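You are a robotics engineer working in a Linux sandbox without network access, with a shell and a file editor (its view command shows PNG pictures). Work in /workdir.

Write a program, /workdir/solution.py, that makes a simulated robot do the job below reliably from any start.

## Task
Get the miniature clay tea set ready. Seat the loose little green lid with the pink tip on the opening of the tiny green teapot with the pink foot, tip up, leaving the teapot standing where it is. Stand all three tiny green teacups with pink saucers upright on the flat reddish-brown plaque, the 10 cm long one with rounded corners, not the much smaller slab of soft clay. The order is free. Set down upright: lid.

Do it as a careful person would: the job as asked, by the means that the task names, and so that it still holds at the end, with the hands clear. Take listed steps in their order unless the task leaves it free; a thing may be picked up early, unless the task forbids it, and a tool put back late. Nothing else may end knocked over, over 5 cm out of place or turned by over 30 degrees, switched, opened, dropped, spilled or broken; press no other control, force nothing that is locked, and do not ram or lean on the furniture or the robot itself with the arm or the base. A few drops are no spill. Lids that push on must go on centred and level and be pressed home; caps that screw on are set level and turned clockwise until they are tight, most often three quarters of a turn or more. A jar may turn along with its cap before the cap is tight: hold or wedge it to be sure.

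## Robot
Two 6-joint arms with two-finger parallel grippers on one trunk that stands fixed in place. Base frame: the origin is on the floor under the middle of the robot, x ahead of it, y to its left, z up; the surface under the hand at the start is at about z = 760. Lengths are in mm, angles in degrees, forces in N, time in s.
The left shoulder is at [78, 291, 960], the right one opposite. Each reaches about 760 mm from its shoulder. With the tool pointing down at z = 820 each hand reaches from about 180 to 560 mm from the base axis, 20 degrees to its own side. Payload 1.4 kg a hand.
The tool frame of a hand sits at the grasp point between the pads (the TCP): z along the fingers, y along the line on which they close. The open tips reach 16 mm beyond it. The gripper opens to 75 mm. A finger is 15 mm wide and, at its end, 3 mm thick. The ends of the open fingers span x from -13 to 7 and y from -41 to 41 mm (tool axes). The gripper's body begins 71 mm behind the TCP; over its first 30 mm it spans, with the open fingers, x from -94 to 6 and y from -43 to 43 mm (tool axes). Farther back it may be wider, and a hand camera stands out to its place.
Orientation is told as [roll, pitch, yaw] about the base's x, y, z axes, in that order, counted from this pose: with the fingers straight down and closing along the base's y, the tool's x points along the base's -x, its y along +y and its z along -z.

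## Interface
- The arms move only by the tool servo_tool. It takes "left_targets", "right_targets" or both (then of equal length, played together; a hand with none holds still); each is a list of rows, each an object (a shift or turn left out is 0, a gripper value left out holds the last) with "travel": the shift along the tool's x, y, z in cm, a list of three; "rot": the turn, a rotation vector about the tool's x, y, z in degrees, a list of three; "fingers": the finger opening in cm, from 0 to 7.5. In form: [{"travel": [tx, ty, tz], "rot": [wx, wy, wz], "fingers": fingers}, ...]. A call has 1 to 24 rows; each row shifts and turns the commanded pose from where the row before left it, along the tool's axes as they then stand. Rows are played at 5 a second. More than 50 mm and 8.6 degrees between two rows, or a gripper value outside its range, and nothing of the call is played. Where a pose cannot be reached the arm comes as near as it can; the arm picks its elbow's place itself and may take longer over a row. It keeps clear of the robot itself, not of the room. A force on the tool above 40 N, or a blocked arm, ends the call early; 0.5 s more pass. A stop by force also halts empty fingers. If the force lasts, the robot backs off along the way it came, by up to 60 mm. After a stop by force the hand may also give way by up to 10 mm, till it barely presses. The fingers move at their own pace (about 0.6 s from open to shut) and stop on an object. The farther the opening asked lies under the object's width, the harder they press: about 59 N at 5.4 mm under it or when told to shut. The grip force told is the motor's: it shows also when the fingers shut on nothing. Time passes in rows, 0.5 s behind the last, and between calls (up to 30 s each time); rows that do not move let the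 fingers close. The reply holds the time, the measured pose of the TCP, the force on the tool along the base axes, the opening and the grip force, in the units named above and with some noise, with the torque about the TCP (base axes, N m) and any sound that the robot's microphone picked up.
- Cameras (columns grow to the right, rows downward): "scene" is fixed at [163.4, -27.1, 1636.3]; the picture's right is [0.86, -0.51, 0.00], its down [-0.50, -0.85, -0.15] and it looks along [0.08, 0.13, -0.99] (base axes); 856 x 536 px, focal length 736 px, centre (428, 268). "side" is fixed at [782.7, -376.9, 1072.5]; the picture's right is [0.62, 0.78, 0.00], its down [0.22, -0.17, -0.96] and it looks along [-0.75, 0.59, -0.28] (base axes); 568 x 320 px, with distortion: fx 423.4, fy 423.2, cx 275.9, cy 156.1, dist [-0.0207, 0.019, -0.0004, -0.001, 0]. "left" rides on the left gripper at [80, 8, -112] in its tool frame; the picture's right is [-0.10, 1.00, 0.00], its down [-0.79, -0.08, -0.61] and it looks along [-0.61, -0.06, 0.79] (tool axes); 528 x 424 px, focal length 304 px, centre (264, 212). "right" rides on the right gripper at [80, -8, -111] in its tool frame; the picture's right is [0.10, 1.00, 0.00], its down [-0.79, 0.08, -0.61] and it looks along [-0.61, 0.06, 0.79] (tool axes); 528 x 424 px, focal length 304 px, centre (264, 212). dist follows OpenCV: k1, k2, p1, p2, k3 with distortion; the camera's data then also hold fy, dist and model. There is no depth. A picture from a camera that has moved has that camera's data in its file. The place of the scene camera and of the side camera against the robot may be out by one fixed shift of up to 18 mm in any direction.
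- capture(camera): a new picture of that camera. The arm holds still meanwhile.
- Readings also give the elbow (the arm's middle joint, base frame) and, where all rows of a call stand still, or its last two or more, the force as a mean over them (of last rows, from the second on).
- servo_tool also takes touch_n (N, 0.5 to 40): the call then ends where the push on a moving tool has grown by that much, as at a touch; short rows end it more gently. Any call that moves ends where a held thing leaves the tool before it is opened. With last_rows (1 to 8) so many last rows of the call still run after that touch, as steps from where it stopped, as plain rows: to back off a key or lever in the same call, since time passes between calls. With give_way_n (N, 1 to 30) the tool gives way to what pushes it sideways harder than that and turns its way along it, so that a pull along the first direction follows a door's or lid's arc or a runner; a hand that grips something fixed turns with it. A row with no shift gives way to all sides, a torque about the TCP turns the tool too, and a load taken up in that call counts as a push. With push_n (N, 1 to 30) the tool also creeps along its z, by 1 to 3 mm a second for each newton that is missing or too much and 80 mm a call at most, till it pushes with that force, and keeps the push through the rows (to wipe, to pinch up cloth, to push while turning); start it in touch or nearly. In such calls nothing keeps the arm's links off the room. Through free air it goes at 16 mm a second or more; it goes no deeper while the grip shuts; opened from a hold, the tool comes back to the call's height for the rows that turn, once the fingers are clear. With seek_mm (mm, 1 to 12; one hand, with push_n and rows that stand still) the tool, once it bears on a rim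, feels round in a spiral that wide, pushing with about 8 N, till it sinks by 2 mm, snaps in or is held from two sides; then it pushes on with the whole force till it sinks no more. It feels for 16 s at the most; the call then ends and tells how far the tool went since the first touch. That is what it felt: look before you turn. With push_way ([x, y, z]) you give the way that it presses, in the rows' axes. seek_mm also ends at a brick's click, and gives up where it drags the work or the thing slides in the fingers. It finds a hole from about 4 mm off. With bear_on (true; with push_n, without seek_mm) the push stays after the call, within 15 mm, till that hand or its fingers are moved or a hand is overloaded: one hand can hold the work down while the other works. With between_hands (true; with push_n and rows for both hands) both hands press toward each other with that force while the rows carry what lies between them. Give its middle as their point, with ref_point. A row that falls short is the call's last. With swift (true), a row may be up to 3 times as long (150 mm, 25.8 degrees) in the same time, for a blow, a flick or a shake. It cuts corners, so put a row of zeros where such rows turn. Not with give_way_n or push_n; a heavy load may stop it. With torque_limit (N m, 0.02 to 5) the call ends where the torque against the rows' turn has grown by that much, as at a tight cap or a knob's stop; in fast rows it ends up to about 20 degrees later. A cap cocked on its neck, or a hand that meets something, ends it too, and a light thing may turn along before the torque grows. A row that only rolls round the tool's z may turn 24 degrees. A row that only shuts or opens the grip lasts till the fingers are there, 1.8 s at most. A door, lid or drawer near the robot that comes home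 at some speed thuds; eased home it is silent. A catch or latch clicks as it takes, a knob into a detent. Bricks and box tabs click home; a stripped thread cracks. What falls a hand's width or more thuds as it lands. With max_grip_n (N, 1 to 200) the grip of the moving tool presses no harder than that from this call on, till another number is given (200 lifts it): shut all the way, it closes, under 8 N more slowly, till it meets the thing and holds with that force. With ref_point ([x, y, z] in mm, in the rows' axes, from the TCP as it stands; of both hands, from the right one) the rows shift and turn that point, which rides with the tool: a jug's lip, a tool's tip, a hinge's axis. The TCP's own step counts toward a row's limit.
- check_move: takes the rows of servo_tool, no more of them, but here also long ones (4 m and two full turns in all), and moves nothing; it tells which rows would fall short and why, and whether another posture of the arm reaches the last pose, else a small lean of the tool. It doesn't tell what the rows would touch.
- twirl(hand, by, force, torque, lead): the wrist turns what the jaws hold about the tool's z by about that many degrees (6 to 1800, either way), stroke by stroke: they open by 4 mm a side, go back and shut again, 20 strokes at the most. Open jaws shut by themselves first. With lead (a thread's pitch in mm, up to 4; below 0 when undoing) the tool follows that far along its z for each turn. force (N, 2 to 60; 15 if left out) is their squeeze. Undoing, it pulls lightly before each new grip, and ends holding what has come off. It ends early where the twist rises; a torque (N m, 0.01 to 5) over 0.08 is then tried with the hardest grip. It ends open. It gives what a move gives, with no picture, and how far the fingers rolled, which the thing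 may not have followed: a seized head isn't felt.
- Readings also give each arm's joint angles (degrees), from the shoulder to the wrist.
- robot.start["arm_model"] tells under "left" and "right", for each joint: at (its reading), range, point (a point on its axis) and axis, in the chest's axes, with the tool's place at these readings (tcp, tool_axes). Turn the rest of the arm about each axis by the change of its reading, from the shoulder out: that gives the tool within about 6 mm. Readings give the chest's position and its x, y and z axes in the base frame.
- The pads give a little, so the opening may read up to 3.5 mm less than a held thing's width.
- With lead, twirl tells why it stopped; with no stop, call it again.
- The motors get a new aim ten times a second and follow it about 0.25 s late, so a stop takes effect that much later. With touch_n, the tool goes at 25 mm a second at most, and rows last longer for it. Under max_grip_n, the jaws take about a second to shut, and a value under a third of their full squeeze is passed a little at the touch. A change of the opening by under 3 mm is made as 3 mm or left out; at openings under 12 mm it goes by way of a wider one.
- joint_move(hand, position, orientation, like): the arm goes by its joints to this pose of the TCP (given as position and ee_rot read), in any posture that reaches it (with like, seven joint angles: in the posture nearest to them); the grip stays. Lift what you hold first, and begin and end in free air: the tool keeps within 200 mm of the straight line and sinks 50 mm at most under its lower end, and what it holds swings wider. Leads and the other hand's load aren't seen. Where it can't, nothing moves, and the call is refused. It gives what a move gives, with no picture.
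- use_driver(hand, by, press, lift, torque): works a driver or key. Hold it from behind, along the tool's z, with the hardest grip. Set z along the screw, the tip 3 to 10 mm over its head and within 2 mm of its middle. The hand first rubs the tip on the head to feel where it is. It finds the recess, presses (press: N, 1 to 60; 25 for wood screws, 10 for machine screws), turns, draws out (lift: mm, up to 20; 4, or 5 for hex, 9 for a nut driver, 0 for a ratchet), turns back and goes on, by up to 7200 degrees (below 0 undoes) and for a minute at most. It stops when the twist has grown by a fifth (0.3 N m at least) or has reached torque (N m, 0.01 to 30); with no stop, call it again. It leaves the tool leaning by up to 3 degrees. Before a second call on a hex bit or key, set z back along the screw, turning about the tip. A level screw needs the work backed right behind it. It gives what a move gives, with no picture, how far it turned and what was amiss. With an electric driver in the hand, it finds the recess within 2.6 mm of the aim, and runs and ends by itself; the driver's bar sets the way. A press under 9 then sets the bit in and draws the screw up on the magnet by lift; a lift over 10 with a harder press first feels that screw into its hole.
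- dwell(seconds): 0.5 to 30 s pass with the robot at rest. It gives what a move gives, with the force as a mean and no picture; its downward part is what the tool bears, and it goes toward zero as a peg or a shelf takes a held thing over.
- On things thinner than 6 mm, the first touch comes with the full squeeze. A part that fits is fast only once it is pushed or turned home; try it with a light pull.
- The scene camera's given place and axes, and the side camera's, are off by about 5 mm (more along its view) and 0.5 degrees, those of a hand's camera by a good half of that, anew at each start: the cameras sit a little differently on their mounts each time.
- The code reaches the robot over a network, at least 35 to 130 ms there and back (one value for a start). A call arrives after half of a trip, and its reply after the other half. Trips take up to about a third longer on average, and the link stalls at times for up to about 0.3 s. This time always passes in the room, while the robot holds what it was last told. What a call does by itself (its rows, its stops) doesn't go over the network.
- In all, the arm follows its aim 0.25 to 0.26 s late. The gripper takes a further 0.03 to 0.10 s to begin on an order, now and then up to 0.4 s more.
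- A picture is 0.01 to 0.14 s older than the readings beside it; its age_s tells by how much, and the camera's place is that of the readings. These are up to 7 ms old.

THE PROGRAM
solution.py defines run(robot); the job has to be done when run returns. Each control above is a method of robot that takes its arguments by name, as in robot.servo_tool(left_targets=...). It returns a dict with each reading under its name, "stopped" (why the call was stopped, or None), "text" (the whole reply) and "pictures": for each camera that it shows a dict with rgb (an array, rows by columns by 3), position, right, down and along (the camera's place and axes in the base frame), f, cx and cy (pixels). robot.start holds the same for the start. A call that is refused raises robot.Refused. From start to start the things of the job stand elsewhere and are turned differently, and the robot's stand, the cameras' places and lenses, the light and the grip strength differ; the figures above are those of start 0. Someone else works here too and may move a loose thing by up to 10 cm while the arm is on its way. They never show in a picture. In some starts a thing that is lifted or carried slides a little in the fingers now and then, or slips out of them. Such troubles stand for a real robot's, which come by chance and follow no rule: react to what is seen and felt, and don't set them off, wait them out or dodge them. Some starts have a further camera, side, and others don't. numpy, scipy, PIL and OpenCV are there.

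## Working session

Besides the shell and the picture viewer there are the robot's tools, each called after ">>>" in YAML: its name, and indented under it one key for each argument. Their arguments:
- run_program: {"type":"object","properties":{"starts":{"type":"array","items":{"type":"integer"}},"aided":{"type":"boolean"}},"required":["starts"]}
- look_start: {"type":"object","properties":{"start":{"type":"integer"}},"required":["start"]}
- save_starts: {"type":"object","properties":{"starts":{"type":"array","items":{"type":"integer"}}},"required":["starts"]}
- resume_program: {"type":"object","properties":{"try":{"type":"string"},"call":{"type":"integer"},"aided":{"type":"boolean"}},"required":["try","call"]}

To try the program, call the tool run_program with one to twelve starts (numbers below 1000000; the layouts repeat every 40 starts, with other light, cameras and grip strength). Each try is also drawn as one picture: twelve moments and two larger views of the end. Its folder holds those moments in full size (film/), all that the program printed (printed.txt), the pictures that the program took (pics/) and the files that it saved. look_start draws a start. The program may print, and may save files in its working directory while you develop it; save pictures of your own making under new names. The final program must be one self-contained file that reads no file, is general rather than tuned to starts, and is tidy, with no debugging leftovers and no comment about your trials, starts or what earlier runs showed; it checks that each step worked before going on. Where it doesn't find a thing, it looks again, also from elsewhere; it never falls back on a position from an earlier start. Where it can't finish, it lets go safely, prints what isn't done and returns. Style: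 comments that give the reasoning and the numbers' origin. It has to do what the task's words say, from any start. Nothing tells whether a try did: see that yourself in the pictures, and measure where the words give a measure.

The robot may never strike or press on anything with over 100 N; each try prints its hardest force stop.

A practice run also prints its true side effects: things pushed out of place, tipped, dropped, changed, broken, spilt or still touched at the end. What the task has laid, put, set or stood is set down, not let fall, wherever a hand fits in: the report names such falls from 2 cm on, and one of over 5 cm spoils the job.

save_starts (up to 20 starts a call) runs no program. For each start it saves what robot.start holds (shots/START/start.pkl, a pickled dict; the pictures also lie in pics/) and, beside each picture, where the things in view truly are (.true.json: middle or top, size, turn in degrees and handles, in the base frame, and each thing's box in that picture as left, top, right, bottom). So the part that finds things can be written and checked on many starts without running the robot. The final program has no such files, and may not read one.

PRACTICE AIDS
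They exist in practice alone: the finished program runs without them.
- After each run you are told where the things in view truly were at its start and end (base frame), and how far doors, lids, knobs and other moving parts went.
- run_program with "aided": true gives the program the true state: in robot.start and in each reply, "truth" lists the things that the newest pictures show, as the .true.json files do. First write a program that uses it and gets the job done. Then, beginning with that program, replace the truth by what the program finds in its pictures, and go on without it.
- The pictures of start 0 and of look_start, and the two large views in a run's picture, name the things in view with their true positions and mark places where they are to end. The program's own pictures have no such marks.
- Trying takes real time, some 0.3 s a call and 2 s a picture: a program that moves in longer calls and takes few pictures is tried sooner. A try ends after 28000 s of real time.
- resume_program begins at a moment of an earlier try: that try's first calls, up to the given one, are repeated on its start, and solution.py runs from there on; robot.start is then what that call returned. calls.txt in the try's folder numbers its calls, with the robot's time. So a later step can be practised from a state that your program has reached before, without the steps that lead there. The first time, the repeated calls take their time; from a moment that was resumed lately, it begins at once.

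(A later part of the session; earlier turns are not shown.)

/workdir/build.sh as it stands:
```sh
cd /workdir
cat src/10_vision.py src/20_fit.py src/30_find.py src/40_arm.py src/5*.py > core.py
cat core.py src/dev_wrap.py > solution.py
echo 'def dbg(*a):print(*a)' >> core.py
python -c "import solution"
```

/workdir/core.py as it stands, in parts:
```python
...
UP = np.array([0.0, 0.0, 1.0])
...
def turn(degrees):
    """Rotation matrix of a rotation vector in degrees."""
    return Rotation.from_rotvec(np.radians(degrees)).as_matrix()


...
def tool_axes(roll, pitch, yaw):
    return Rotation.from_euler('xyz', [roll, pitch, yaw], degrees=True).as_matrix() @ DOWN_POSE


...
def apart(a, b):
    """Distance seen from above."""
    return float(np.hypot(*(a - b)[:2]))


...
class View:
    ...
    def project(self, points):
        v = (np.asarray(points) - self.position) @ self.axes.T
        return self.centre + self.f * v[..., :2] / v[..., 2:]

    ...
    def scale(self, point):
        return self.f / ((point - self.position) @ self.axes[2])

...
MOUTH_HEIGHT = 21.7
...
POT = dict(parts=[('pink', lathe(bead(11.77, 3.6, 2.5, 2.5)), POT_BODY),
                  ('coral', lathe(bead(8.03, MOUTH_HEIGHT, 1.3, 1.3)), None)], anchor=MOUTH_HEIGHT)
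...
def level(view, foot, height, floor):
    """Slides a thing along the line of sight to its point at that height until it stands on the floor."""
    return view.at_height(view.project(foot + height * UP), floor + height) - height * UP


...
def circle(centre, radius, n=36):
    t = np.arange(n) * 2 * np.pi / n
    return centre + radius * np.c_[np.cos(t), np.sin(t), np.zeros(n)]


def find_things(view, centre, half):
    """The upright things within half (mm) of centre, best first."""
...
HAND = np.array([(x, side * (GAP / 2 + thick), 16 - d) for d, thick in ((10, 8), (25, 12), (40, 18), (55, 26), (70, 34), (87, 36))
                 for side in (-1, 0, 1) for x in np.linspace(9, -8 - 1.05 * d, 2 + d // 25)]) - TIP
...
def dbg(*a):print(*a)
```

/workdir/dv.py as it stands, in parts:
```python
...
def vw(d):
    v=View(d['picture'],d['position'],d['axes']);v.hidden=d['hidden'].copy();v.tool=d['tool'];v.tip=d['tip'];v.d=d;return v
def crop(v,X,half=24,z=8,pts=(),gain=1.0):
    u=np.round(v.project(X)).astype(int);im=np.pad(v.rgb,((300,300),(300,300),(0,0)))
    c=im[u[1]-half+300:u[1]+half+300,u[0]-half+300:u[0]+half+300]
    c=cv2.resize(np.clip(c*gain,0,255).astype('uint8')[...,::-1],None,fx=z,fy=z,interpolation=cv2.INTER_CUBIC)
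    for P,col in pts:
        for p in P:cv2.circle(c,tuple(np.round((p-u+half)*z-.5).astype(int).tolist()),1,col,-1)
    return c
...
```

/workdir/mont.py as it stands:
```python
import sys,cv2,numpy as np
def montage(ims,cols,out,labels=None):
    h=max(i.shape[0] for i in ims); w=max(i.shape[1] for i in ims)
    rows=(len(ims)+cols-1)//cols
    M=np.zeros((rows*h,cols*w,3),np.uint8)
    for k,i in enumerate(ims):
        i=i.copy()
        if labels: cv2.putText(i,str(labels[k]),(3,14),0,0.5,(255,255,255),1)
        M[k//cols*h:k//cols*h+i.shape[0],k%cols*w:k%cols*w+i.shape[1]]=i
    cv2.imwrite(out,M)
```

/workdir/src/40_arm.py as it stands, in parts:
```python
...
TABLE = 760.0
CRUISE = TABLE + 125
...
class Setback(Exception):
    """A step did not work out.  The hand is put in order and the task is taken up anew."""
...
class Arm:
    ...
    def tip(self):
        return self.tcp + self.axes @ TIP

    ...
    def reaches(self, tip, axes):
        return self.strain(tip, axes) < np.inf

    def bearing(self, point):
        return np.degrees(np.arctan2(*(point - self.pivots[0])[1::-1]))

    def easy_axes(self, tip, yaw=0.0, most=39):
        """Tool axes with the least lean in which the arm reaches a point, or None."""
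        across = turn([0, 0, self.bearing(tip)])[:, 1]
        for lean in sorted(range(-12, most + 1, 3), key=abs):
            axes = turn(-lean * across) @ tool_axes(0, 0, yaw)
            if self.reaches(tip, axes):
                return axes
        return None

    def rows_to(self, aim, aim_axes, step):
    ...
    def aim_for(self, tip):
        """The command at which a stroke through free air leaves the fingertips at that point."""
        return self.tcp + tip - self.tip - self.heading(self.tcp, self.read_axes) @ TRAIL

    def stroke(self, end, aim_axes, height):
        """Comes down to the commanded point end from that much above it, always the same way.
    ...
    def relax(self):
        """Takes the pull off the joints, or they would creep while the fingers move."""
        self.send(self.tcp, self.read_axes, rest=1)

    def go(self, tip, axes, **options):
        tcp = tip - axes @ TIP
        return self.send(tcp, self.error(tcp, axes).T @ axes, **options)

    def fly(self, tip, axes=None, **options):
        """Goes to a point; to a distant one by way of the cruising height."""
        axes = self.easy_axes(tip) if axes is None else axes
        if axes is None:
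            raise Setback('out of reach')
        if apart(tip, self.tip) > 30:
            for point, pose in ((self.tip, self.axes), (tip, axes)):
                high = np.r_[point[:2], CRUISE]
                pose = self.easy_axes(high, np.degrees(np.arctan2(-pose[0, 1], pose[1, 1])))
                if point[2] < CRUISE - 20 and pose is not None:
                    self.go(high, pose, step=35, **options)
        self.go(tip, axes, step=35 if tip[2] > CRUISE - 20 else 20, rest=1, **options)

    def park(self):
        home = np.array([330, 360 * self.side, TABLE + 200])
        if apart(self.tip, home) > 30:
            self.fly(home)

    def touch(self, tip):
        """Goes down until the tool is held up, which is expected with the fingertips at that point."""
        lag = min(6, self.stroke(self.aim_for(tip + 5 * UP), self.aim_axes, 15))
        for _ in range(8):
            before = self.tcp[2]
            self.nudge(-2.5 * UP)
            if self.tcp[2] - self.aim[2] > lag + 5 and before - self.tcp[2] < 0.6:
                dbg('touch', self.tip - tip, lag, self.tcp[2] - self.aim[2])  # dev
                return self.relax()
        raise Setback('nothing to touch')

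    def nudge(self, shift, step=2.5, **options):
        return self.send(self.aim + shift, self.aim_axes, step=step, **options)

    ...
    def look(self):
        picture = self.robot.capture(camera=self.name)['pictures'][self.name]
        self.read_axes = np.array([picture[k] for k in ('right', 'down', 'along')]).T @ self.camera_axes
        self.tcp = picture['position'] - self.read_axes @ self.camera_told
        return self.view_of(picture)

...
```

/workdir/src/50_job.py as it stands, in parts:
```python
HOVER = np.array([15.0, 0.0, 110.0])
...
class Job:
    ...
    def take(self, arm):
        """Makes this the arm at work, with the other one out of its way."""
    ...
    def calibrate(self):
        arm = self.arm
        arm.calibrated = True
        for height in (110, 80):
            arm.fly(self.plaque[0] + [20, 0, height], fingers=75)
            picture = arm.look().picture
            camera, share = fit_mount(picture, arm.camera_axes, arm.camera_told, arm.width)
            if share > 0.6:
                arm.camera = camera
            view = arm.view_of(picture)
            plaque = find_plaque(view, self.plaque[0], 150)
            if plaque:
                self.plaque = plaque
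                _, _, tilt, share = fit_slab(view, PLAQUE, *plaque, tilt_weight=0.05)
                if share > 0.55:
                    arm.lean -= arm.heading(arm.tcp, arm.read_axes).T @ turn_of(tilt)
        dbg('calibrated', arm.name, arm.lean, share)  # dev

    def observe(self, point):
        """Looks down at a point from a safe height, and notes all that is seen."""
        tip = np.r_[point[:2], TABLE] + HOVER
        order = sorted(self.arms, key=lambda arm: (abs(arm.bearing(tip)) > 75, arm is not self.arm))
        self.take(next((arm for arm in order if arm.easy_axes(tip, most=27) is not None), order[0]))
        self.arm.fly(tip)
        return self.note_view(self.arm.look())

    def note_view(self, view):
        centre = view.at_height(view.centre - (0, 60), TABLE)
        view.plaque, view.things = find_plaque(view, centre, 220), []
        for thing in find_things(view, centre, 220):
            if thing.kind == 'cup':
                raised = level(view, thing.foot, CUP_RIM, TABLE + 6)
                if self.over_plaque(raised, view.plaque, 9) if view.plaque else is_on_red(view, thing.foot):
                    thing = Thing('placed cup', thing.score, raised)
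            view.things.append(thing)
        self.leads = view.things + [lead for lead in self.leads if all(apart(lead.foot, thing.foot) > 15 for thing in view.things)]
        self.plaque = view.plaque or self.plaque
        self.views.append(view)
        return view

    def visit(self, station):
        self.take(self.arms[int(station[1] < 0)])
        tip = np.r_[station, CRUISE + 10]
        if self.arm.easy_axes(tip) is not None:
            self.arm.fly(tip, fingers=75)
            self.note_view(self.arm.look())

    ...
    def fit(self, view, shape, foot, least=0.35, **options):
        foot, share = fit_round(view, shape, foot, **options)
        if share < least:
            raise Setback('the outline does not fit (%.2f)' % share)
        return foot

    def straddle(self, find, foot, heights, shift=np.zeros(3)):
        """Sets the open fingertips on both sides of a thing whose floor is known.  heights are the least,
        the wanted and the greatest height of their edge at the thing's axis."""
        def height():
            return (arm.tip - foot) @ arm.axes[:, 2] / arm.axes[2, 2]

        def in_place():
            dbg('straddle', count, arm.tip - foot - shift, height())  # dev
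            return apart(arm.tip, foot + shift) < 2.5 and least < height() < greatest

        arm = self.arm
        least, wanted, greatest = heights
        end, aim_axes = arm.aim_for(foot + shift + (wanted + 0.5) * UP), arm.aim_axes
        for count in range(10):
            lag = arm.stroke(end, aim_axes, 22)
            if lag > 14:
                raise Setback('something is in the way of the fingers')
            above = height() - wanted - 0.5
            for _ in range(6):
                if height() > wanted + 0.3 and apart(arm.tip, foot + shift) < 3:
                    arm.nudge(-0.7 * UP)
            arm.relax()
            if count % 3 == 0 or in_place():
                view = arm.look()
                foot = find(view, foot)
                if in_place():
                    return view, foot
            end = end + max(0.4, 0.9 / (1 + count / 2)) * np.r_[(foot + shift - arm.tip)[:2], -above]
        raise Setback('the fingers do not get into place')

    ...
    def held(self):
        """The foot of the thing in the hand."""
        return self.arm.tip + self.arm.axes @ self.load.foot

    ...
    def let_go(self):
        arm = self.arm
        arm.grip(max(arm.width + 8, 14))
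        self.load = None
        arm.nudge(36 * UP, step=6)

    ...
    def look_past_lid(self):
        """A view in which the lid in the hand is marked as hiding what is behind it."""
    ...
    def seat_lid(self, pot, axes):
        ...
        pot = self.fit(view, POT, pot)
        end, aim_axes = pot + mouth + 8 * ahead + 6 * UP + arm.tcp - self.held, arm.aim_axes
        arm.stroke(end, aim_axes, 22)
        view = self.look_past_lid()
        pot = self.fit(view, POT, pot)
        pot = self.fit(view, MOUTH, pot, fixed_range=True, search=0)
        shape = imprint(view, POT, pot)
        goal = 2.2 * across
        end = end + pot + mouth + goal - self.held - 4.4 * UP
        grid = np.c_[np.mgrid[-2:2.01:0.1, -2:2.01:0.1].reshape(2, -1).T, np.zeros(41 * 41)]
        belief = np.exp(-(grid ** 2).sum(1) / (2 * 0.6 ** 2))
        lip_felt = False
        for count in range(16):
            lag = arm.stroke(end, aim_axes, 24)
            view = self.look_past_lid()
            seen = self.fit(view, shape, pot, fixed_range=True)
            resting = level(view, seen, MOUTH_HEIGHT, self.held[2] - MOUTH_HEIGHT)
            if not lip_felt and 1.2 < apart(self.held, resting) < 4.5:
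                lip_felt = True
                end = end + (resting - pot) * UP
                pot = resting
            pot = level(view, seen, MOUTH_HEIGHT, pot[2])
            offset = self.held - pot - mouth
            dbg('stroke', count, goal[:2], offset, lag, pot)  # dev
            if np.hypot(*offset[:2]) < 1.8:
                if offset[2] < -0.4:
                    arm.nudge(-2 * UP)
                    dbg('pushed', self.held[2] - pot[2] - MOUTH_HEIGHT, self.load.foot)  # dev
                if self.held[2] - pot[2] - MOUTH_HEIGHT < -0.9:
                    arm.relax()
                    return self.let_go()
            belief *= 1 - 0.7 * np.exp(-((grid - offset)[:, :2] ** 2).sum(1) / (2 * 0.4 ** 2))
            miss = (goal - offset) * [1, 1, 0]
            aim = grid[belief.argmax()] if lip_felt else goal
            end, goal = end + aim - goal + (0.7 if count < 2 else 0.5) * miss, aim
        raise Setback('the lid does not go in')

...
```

View /workdir/v/a.png

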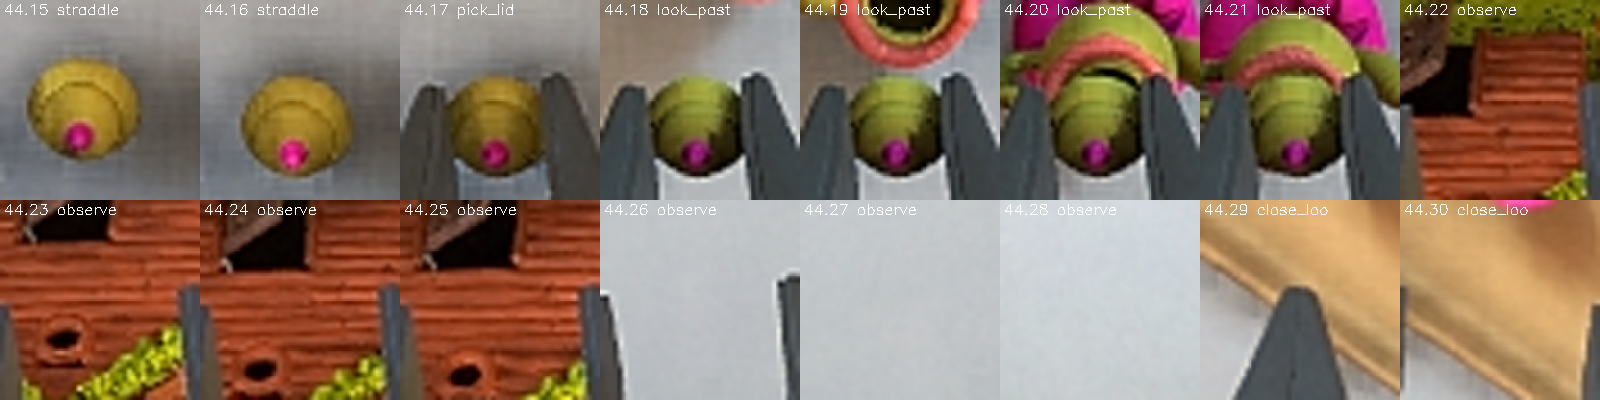

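```bash
cd /workdir && for d in runs/02[2-4]_*; do echo "== $d"; grep -E "plan 1|stroke|pushed|sits|teapot lid" $d/dbg.txt | awk '/plan 1/{if(p++)next} {print}' | cut -c11-110 | uniq | head -14; done
```

```text
== runs/022_start40
== runs/022_start55
   tilt teapot lid [397.0, 164.0, 765.0] 115
   tilt teapot lid [397.0, 163.0, 765.0] 115
== runs/023_start40
== runs/023_start44
   tilt teapot lid [414.0, 303.0, 765.0] 104
   tilt teapot lid [413.0, 302.0, 765.0] 121
   tilt teapot lid [413.0, 301.0, 765.0] 124
== runs/023_start55
== runs/024_start40
plan 1 1 0.50 4 -60.00 -30.00
stroke 0 [1.1  1.91] [3.12 2.1  0.  ] 9.87 [381.01 164.9  758.99]
stroke 1 [0. 0.] [-0.42  0.73  0.21] 9.79 [381.42 164.35 758.99]
stroke 2 [ 0.  -0.1] [ 0.91 -0.23 -2.26] 7.26 [381.41 164.66 758.99]
pushed -2.16 [-0.32  0.07  3.06]
sits 0.51
== runs/024_start44
plan 1 1 12.50 -4 -22.50 105.00
stroke 0 [-2.13 -0.57] [0.89 1.08 0.  ] 8.17 [566.77 157.45 766.23]
stroke 1 [0. 0.] [-0.73 -0.14 -1.67] 4.39 [566.71 157.89 766.23]
pushed -1.44 [-0.43 -0.01  3.52]
   tilt teapot lid [565.0, 166.0, 787.0] 28
   tilt teapot lid [565.0, 166.0, 787.0] 27
sits 2.19
sits 2.28
sits 2.18
== runs/024_start55
plan 1 1 1.08 4 -37.50 -37.50
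stroke 0 [1.34 1.75] [3.09 0.98 0.  ] 9.35 [435.62 167.29 760.26]
stroke 1 [0. 0.] [-0.21  0.94 -0.06] 10.24 [435.4  167.13 760.26]
stroke 2 [ 0.  -0.1] [-0.26 -0.29 -2.4 ] 7.63 [435.47 167.44 760.26]
pushed -2.70 [ 1.8  -0.3   2.75]
sits 0.96
== runs/024_start70
plan 1 1 13.23 16 -15.00 -7.50
   tilt teapot lid [601.0, 293.0, 808.0] 13
   tilt teapot lid [595.0, 301.0, 792.0] 13
   tilt teapot lid [589.0, 301.0, 789.0] 13
stroke 0 [0.29 2.18] [3.56 2.03 0.  ] 5.59 [583.91 297.92 763.4 ]
   tilt teapot lid [586.0, 298.0, 788.0] 13
stroke 1 [0. 0.] [ 0.6  -0.82 -1.16] 1.95 [584.19 297.93 763.4 ]
   tilt teapot lid [587.0, 298.0, 788.0] 13
pushed -1.53 [-0.89  0.1   3.34]
sits 0.48
```

```bash
cd /workdir && cat dv.py res.py; grep -n "servo_tool" runs/024_start44/calls.txt | sed -n 50,62p | cut -c1-220
```

```text
from core import *
import pickle,glob
from mont import montage
np.set_printoptions(precision=2,suppress=True,linewidth=200)
def vw(d):
    v=View(d['picture'],d['position'],d['axes']);v.hidden=d['hidden'].copy();v.tool=d['tool'];v.tip=d['tip'];v.d=d;return v
def crop(v,X,half=24,z=8,pts=(),gain=1.0):
    u=np.round(v.project(X)).astype(int);im=np.pad(v.rgb,((300,300),(300,300),(0,0)))
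    c=im[u[1]-half+300:u[1]+half+300,u[0]-half+300:u[0]+half+300]
    c=cv2.resize(np.clip(c*gain,0,255).astype('uint8')[...,::-1],None,fx=z,fy=z,interpolation=cv2.INTER_CUBIC)
    for P,col in pts:
        for p in P:cv2.circle(c,tuple(np.round((p-u+half)*z-.5).astype(int).tolist()),1,col,-1)
    return c
def sil(v,shape,foot,axes=np.eye(3)):
    out=[]
    for part in shape['parts']:
        s=foot+part[1]@axes.T;i,n=outline(v,s);out+=list(v.project(s[i]))
    return out
def start_views(s):
    from tr import truth
    st=pickle.load(open(f'shots/{s}/start.pkl','rb'));import json
    for cam in ('left','right','scene'):
        v=View(st['pictures'][cam]);v.things=json.load(open(glob.glob(f'shots/{s}/pics/*{cam}.true.json')[0]))['things'];v.cam=cam;v.start=st;yield v
"""Outcome of aided runs from the logged truth."""
import pickle,glob,sys,numpy as np
for f in sorted(glob.glob(f'runs/{sys.argv[1]}*/dbg.txt')):
    L=open(f).read().splitlines();n=sum('stroke' in l for l in L);m=len({tuple(l.split()[1:4:2]) for l in L if 'straddle' in l})
    g=lambda k,i:[l.split()[i] for l in L if l.split()[2]==k]
    print(f.split('/')[1],'strokes',n,'straddles',m,'w',*g('shut',3),'pushed',*g('pushed',3),'sits',*g('sits',3),'floor',*g('floor',3),'|',' ; '.join(' '.join(l.split())[:70] for l in L if any(k in l for k in('SETBACK','sound','tilt')))[:500])
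74:74 91.5 s servo_tool
76:76 92.7 s servo_tool
78:78 93.7 s servo_tool
79:79 95.9 s servo_tool
81:81 97.4 s servo_tool
82:82 100.2 s servo_tool
83:83 103.3 s servo_tool
85:85 105.6 s servo_tool
87:87 108.3 s servo_tool
89:89 109.5 s servo_tool
90:90 112.3 s servo_tool
91:91 113.1 s servo_tool
92:92 113.9 s servo_tool
```

```bash
cd /workdir && sed -n 56,72p runs/024_start44/calls.txt | cut -c1-200; python - <<'E'
import pickle,numpy as np
np.set_printoptions(precision=2,suppress=True)
L=pickle.load(open('runs/024_start44/log.pkl','rb'))
for i in (19,20,21,22):
    print(i,L[i]['tip'],[(t['name'][5:],t['centre'],t['yaw'],t['tilt']) for t in L[i]['truth'] if 'teapot' in t['name']])
print(L[21]['tool'])
from dv import *
ims=[]
for i in (20,21,22,23):
    v=vw(L[i]); p=v.tip+[0,0,-5] if i<22 else [t for t in find_things(v,np.array([566,158,760.]),60) if t.kind=='pot'][0].foot+22*UP
    ims.append(cv2.resize(crop(v,p,int(v.scale(p)*16),8),(400,400)))
montage(ims,4,'v/a.png')
E
```

```text
56 62.6 s capture
57 64.4 s servo_tool
58 69.0 s servo_tool
59 69.0 s capture
60 72.5 s servo_tool
61 72.6 s capture
62 76.2 s servo_tool
63 76.3 s capture
64 79.9 s servo_tool
65 80.0 s capture
66 80.8 s servo_tool
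67 81.8 s servo_tool
68 83.3 s servo_tool
69 85.1 s servo_tool
70 89.1 s servo_tool
71 89.2 s capture
72 90.3 s servo_tool
19 [566.34 169.37 795.8 ] [('teapot lid', [564.0, 175.0, 795.0], -38.0, 4), ('teapot', [563.0, 164.0, 771.0], -169.0, 0)]
20 [567.65 158.36 791.48] [('teapot lid', [566.0, 165.0, 791.0], -38.0, 3), ('teapot', [563.0, 164.0, 771.0], -169.0, 0)]
21 [565.99 157.59 789.81] [('teapot lid', [564.0, 164.0, 789.0], -38.0, 3), ('teapot', [563.0, 164.0, 771.0], -169.0, 0)]
22 [586.58 166.73 866.16] [('teapot lid', [565.0, 166.0, 787.0], -39.0, 27), ('teapot', [563.0, 164.0, 771.0], -168.0, 0)]
[[ 0.26 -0.97  0.03]
 [-0.96 -0.26 -0.07]
 [ 0.07 -0.01 -1.  ]]
```

View /workdir/v/a.png

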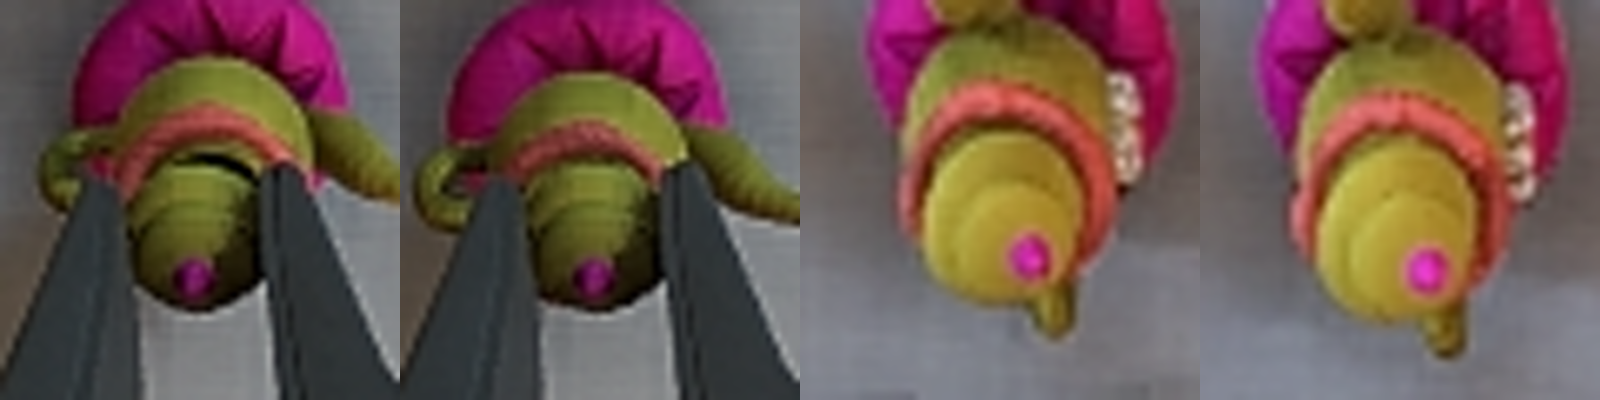

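```bash
cd /workdir && ls runs/024_start44/film && python - <<'E'
import pickle,numpy as np,cv2,glob
from dv import *
L=pickle.load(open('runs/024_start44/log.pkl','rb'))
ims=[]
for i in (10,20):
    v=vw(L[i]); im=v.rgb.clip(0,255).astype('uint8')[...,::-1].copy()
    if i==10:
        for p in v.project(L[20]['tip']+HAND@L[20]['tool'].T): cv2.circle(im,tuple(p.astype(int).tolist()),2,(0,0,255),-1)
    ims.append(im)
f=sorted(glob.glob('runs/024_start44/film/*'))
ims.append(cv2.resize(cv2.imread(f[3])[200:536,438:856],(528,424)))
montage(ims,3,'v/a.png')
print([(t['name'],t['centre'],t['size']) for t in L[10]['truth'] if np.hypot(t['centre'][0]-565,t['centre'][1]-164)<110])
E
```

```text
00_0s.png
01_18s.png
02_37s.png
03_59s.png
04_80s.png
05_96s.png
06_115s.png
07_138s.png
08_165s.png
09_205s.png
10_246s.png
11_284s.pngTraceback (most recent call last):
  File "<stdin>", line 13, in <module>
KeyError: 'centre'
```

View /workdir/v/a.png

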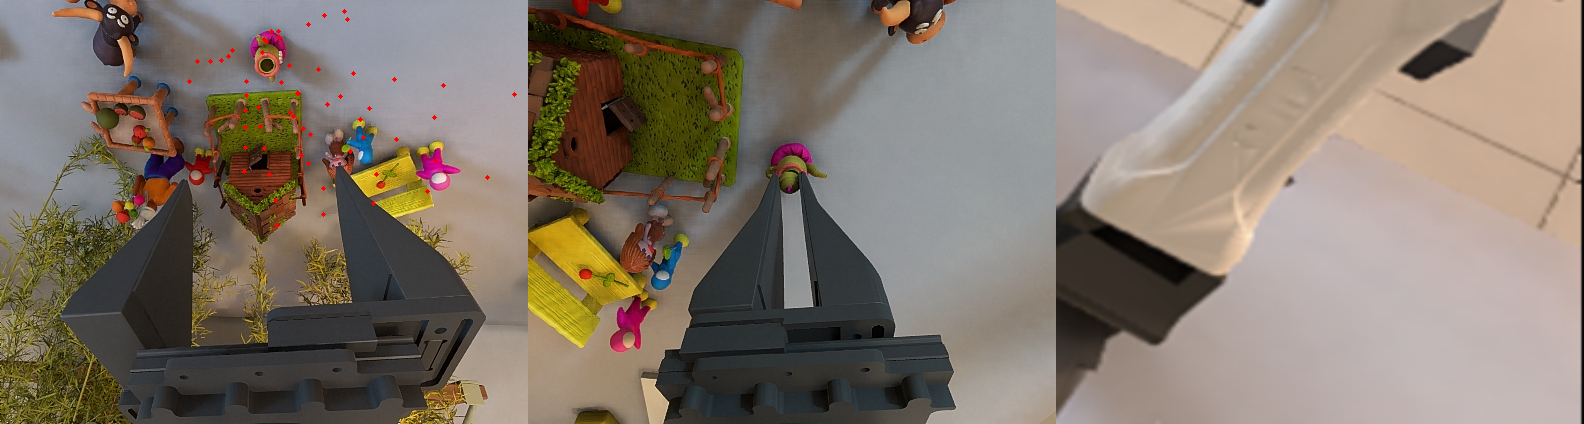

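```bash
cd /workdir && cat > solution.py <<'E'
import numpy as np, cv2
def run(robot):
    def show(tag, r):
        t=[(x['name'][5:],x['centre'],x['tilt']) for x in r.get('truth',[]) if 'teapot' in x['name']]
        print(tag, r['left_position'], r['left_ee_rot'], r['left_wrist_force'], r['left_joint angles'], t)
    show('start', robot.start)
    for cam in ('scene','side','right'):
        try:
            p=robot.capture(camera=cam)['pictures'][cam]['rgb']; cv2.imwrite('probe_%s.png'%cam, np.asarray(p)[...,::-1])
        except Exception as e: print(cam, str(e)[:50])
    robot.capture(camera='left')
    show('rest', robot.servo_tool(left_targets=[{},{},{}]))
    for k in range(4):
        show('down', robot.servo_tool(left_targets=[{'travel':[0,0,0.15]},{},{}]))
E
```

```text
(no output)
```

>>> resume_program:
  try: "024_start44"
  call: 63
  aided: true

```text
start 44: the program ran to its end; ended at 83 s after 9 calls; force stops 0; side effects: teapot lid is still touched; picture: runs/025_start44/film.png
truly, at the start (base frame, mm): clay teapot lid middle [406.0, 313.0, 766.0], turned -166.0 degrees; clay teapot middle [563.0, 164.0, 771.0], turned -169.0 degrees; clay teacup with pressed-on saucer middle [503.0, -121.0, 770.0], turned -80.0 degrees; clay base plaque top [380.0, 50.0, 766.0], turned -90.0 degrees; clay teacup with pressed-on saucer middle [515.0, -86.0, 769.0], turned -128.0 degrees; clay teacup with pressed-on saucer middle [495.0, -45.0, 769.0], turned 51.0 degrees; clay base plaque middle [380.0, 50.0, 763.0], turned -90.0 degrees; orange clay figurine middle [512.0, 67.0, 779.0], turned -90.0 degrees; clay ox middle [539.0, 73.0, 787.0], turned -90.0 degrees; clay watermelon half middle [583.0, 74.0, 800.0], turned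 -90.0 degrees; clay watermelon half middle [580.0, 64.0, 800.0], turned -90.0 degrees; blue clay figurine middle [635.0, 234.0, 782.0], turned -90.0 degrees; clay watermelon middle [584.0, 52.0, 804.0], turned -90.0 degrees; clay strawberry middle [598.0, 71.0, 801.0], turned -90.0 degrees; clay doll middle [644.0, 217.0, 784.0], turned -90.0 degrees; clay fruit cart middle [596.0, 61.0, 780.0], turned -90.0 degrees
truly, at the end (base frame, mm): clay teapot lid middle [566.0, 164.0, 788.0], turned -38.0 degrees; clay teapot middle [563.0, 164.0, 771.0], turned -169.0 degrees; clay teacup with pressed-on saucer middle [503.0, -121.0, 770.0], turned -80.0 degrees; clay base plaque top [380.0, 50.0, 766.0], turned -90.0 degrees; clay teacup with pressed-on saucer middle [515.0, -86.0, 769.0], turned -128.0 degrees; clay teacup with pressed-on saucer middle [495.0, -45.0, 769.0], turned 51.0 degrees; clay house door middle [650.0, 147.0, 773.0], turned to 38.0 degrees (shut 0.0, open 100.0); clay watermelon half middle [583.0, 74.0, 800.0], turned -90.0 degrees; clay doll middle [644.0, 217.0, 784.0], turned -90.0 degrees; clay ox middle [539.0, 73.0, 787.0], turned -90.0 degrees; blue clay figurine middle [635.0, 234.0, 782.0], turned -90.0 degrees; clay strawberry middle [598.0, 71.0, 801.0], turned -90.0 degrees; clay orange middle [609.0, 72.0, 803.0], turned -90.0 degrees; clay fruit cart middle [596.0, 61.0, 780.0], turned -90.0 degrees; clay log house middle [654.0, 149.0, 797.0], turned -90.0 degrees; clay apple middle [605.0, 63.0, 802.0], turned -90.0 degrees
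truly, parts that move: banding wheel plate turns from 0 (shut) to 360 (open) degrees: -0 at the start, -0 to -0 on the way, -0 at the end; clay house door turns from 0 (shut) to 100 (open) degrees: 38 at the start, 38 to 38 on the way, 38 at the end
start [566.0, 161.3, 807.5] [-1.6, 6.6, 104.5] [-1.3, 0.7, 1.4] [9.2, 57.2, 0.0, 60.7, 57.9, 84.6, 114.1] [('teapot lid', [566.0, 165.0, 791.0], 3), ('teapot', [563.0, 164.0, 771.0], 0)]
rest [565.9, 161.3, 807.3] [-1.6, 6.6, 104.5] [-1.3, 1.2, 1.5] [9.2, 57.2, 0.0, 60.7, 57.9, 84.6, 114.1] [('teapot lid', [566.0, 164.0, 791.0], 3), ('teapot', [563.0, 164.0, 771.0], 0)]
down [565.5, 161.1, 805.4] [-1.6, 6.6, 104.5] [0.9, 0.5, 2.4] [9.3, 57.3, 0.0, 61.1, 57.5, 84.6, 114.1] [('teapot lid', [566.0, 164.0, 789.0], 3), ('teapot', [563.0, 164.0, 771.0], 0)]
down [565.7, 160.7, 804.7] [-1.7, 6.7, 104.5] [0.9, 0.3, 2.0] [9.3, 57.3, 0.0, 61.1, 57.3, 84.6, 114.1] [('teapot lid', [566.0, 164.0, 788.0], 3), ('teapot', [563.0, 164.0, 771.0], 0)]
down [566.0, 160.5, 804.4] [-1.7, 6.7, 104.5] [0.3, 0.8, 2.9] [9.3, 57.4, 0.0, 61.1, 57.2, 84.6, 114.1] [('teapot lid', [566.0, 164.0, 788.0], 3), ('teapot', [563.0, 164.0, 771.0], 0)]
down [566.0, 160.4, 804.3] [-1.7, 6.7, 104.5] [-1.9, 1.3, 2.5] [9.3, 57.4, 0.0, 61.1, 57.2, 84.5, 114.1] [('teapot lid', [566.0, 164.0, 788.0], 3), ('teapot', [563.0, 164.0, 771.0], 0)]
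```

```bash
cd /workdir && python - <<'E'
import re
p='src/40_arm.py';s=open(p).read()
s=s.replace('''    def easy_axes(self, tip, yaw=0.0, most=39):
        """Tool axes with the least lean in which the arm reaches a point, or None."""
        across = turn([0, 0, self.bearing(tip)])[:, 1]
        for lean in sorted(range(-12, most + 1, 3), key=abs):
            axes = turn(-lean * across) @ tool_axes(0, 0, yaw)
            if self.reaches(tip, axes):
                return axes
        return None
''','''    def easy_pose(self, point, offset=np.zeros(3), yaw=0.0):
        """Fingertips and tool axes at an offset from a point, swung about that point as little as the
        arm's reach allows; or None."""
        across = turn([0, 0, self.bearing(point)])[:, 1]
        for lean in sorted(range(-12, 40, 3), key=abs):
            swing = turn(-lean * across)
            pose = point + swing @ offset, swing @ tool_axes(0, 0, yaw)
            if self.reaches(*pose):
                return pose
        return None
''')
a=s.index('    def fly(');b=s.index('    def park(')
s=s[:a]+'''    def fly(self, tip, axes, **options):
        """Goes to a pose; to a distant one by way of the cruising height."""
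        if apart(tip, self.tip) > 30:
            for point, pose in ((self.tip, self.axes), (tip, axes)):
                high = self.easy_pose(np.r_[point[:2], CRUISE], yaw=np.degrees(np.arctan2(-pose[0, 1], pose[1, 1])))
                if point[2] < CRUISE - 30 and high:
                    self.go(*high, step=35, **options)
        self.go(tip, axes, step=35 if tip[2] > CRUISE - 30 else 20, rest=1, **options)

'''+s[b:]
s=s.replace("self.fly(home)","self.fly(*self.easy_pose(home))")
a=s.index('    def touch(');b=s.index('    def nudge(')
s=s[:a]+'''    def press(self, free_lag, step):
        """Steps down until the tool is held up: it no longer follows, and it is well further behind its
        command than in free air."""
        for _ in range(8):
            before = self.tcp[2]
            self.nudge(-step * UP)
            if self.tcp[2] - self.aim[2] > min(6, free_lag) + 2 * step and before - self.tcp[2] < step / 4:
                dbg('press', _, free_lag, self.tcp[2] - self.aim[2])  # dev
                return
        raise Setback('nothing to touch')

    def touch(self, tip):
        """Goes down until the tool is held up, which is expected with the fingertips at that point."""
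        self.press(self.stroke(self.aim_for(tip + 5 * UP), self.aim_axes, 15), 2.5)
        self.relax()

'''+s[b:]
open(p,'w').write(s)

p='src/50_job.py';s=open(p).read()
s=s.replace("arm.fly(self.plaque[0] + [20, 0, height], fingers=75)","arm.fly(*arm.easy_pose(self.plaque[0] + [20, 0, height]), fingers=75)")
a=s.index("        tip = np.r_[point[:2], TABLE] + HOVER");b=s.index("    def note_view")
s=s[:a]+'''        point = np.r_[point[:2], TABLE]
        for arm in sorted(self.arms, key=lambda arm: (abs(arm.bearing(point)) > 75, arm is not self.arm)):
            if arm.easy_pose(point, HOVER):
                self.take(arm)
                arm.fly(*arm.easy_pose(point, HOVER))
                return self.note_view(arm.look())
        raise Setback('out of reach')

'''+s[b:]
s=s.replace('''        tip = np.r_[station, CRUISE + 10]
        if self.arm.easy_axes(tip) is not None:
            self.arm.fly(tip, fingers=75)
''','''        pose = self.arm.easy_pose(np.r_[station, CRUISE + 10])
        if pose:
            self.arm.fly(*pose, fingers=75)
''')
s=s.replace('''        arm.stroke(end, aim_axes, 22)
        view = self.look_past_lid()
        pot = self.fit(view, POT, pot)
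''','''        free_lag = arm.stroke(end, aim_axes, 22)
        view = self.look_past_lid()
        pot = self.fit(view, POT, pot)
''')
s=s.replace("goal - self.held - 4.4 * UP","goal - self.held - 2.5 * UP")
a=s.index("            lag = arm.stroke(end, aim_axes, 24)");b=s.index("            belief *=")
s=s[:a]+'''            lag = arm.stroke(end, aim_axes, 24)
            arm.press(free_lag, 1.5)
            view = self.look_past_lid()
            seen = self.fit(view, shape, pot, fixed_range=True)
            resting = level(view, seen, MOUTH_HEIGHT, self.held[2] - MOUTH_HEIGHT)
            if not lip_felt and abs((self.held - resting) @ across) > 1.2 and apart(self.held, resting) < 5:
                lip_felt = True
                dbg('lip', resting[2] - pot[2])  # dev
                end = end + (resting - pot) * UP
                pot = resting
            pot = level(view, seen, MOUTH_HEIGHT, pot[2])
            offset = self.held - pot - mouth
            dbg('stroke', count, goal[:2], offset, lag, pot)  # dev
            if lip_felt and np.hypot(*offset[:2]) < 1.8 and offset[2] < -0.9:
                dbg('pushed', offset[2], self.load.foot)  # dev
                arm.relax()
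                return self.let_go()
'''+s[b:]
open(p,'w').write(s)
E
grep -n easy_axes src/[1-5]*.py; sh build.sh
```

```text
(no output)
```

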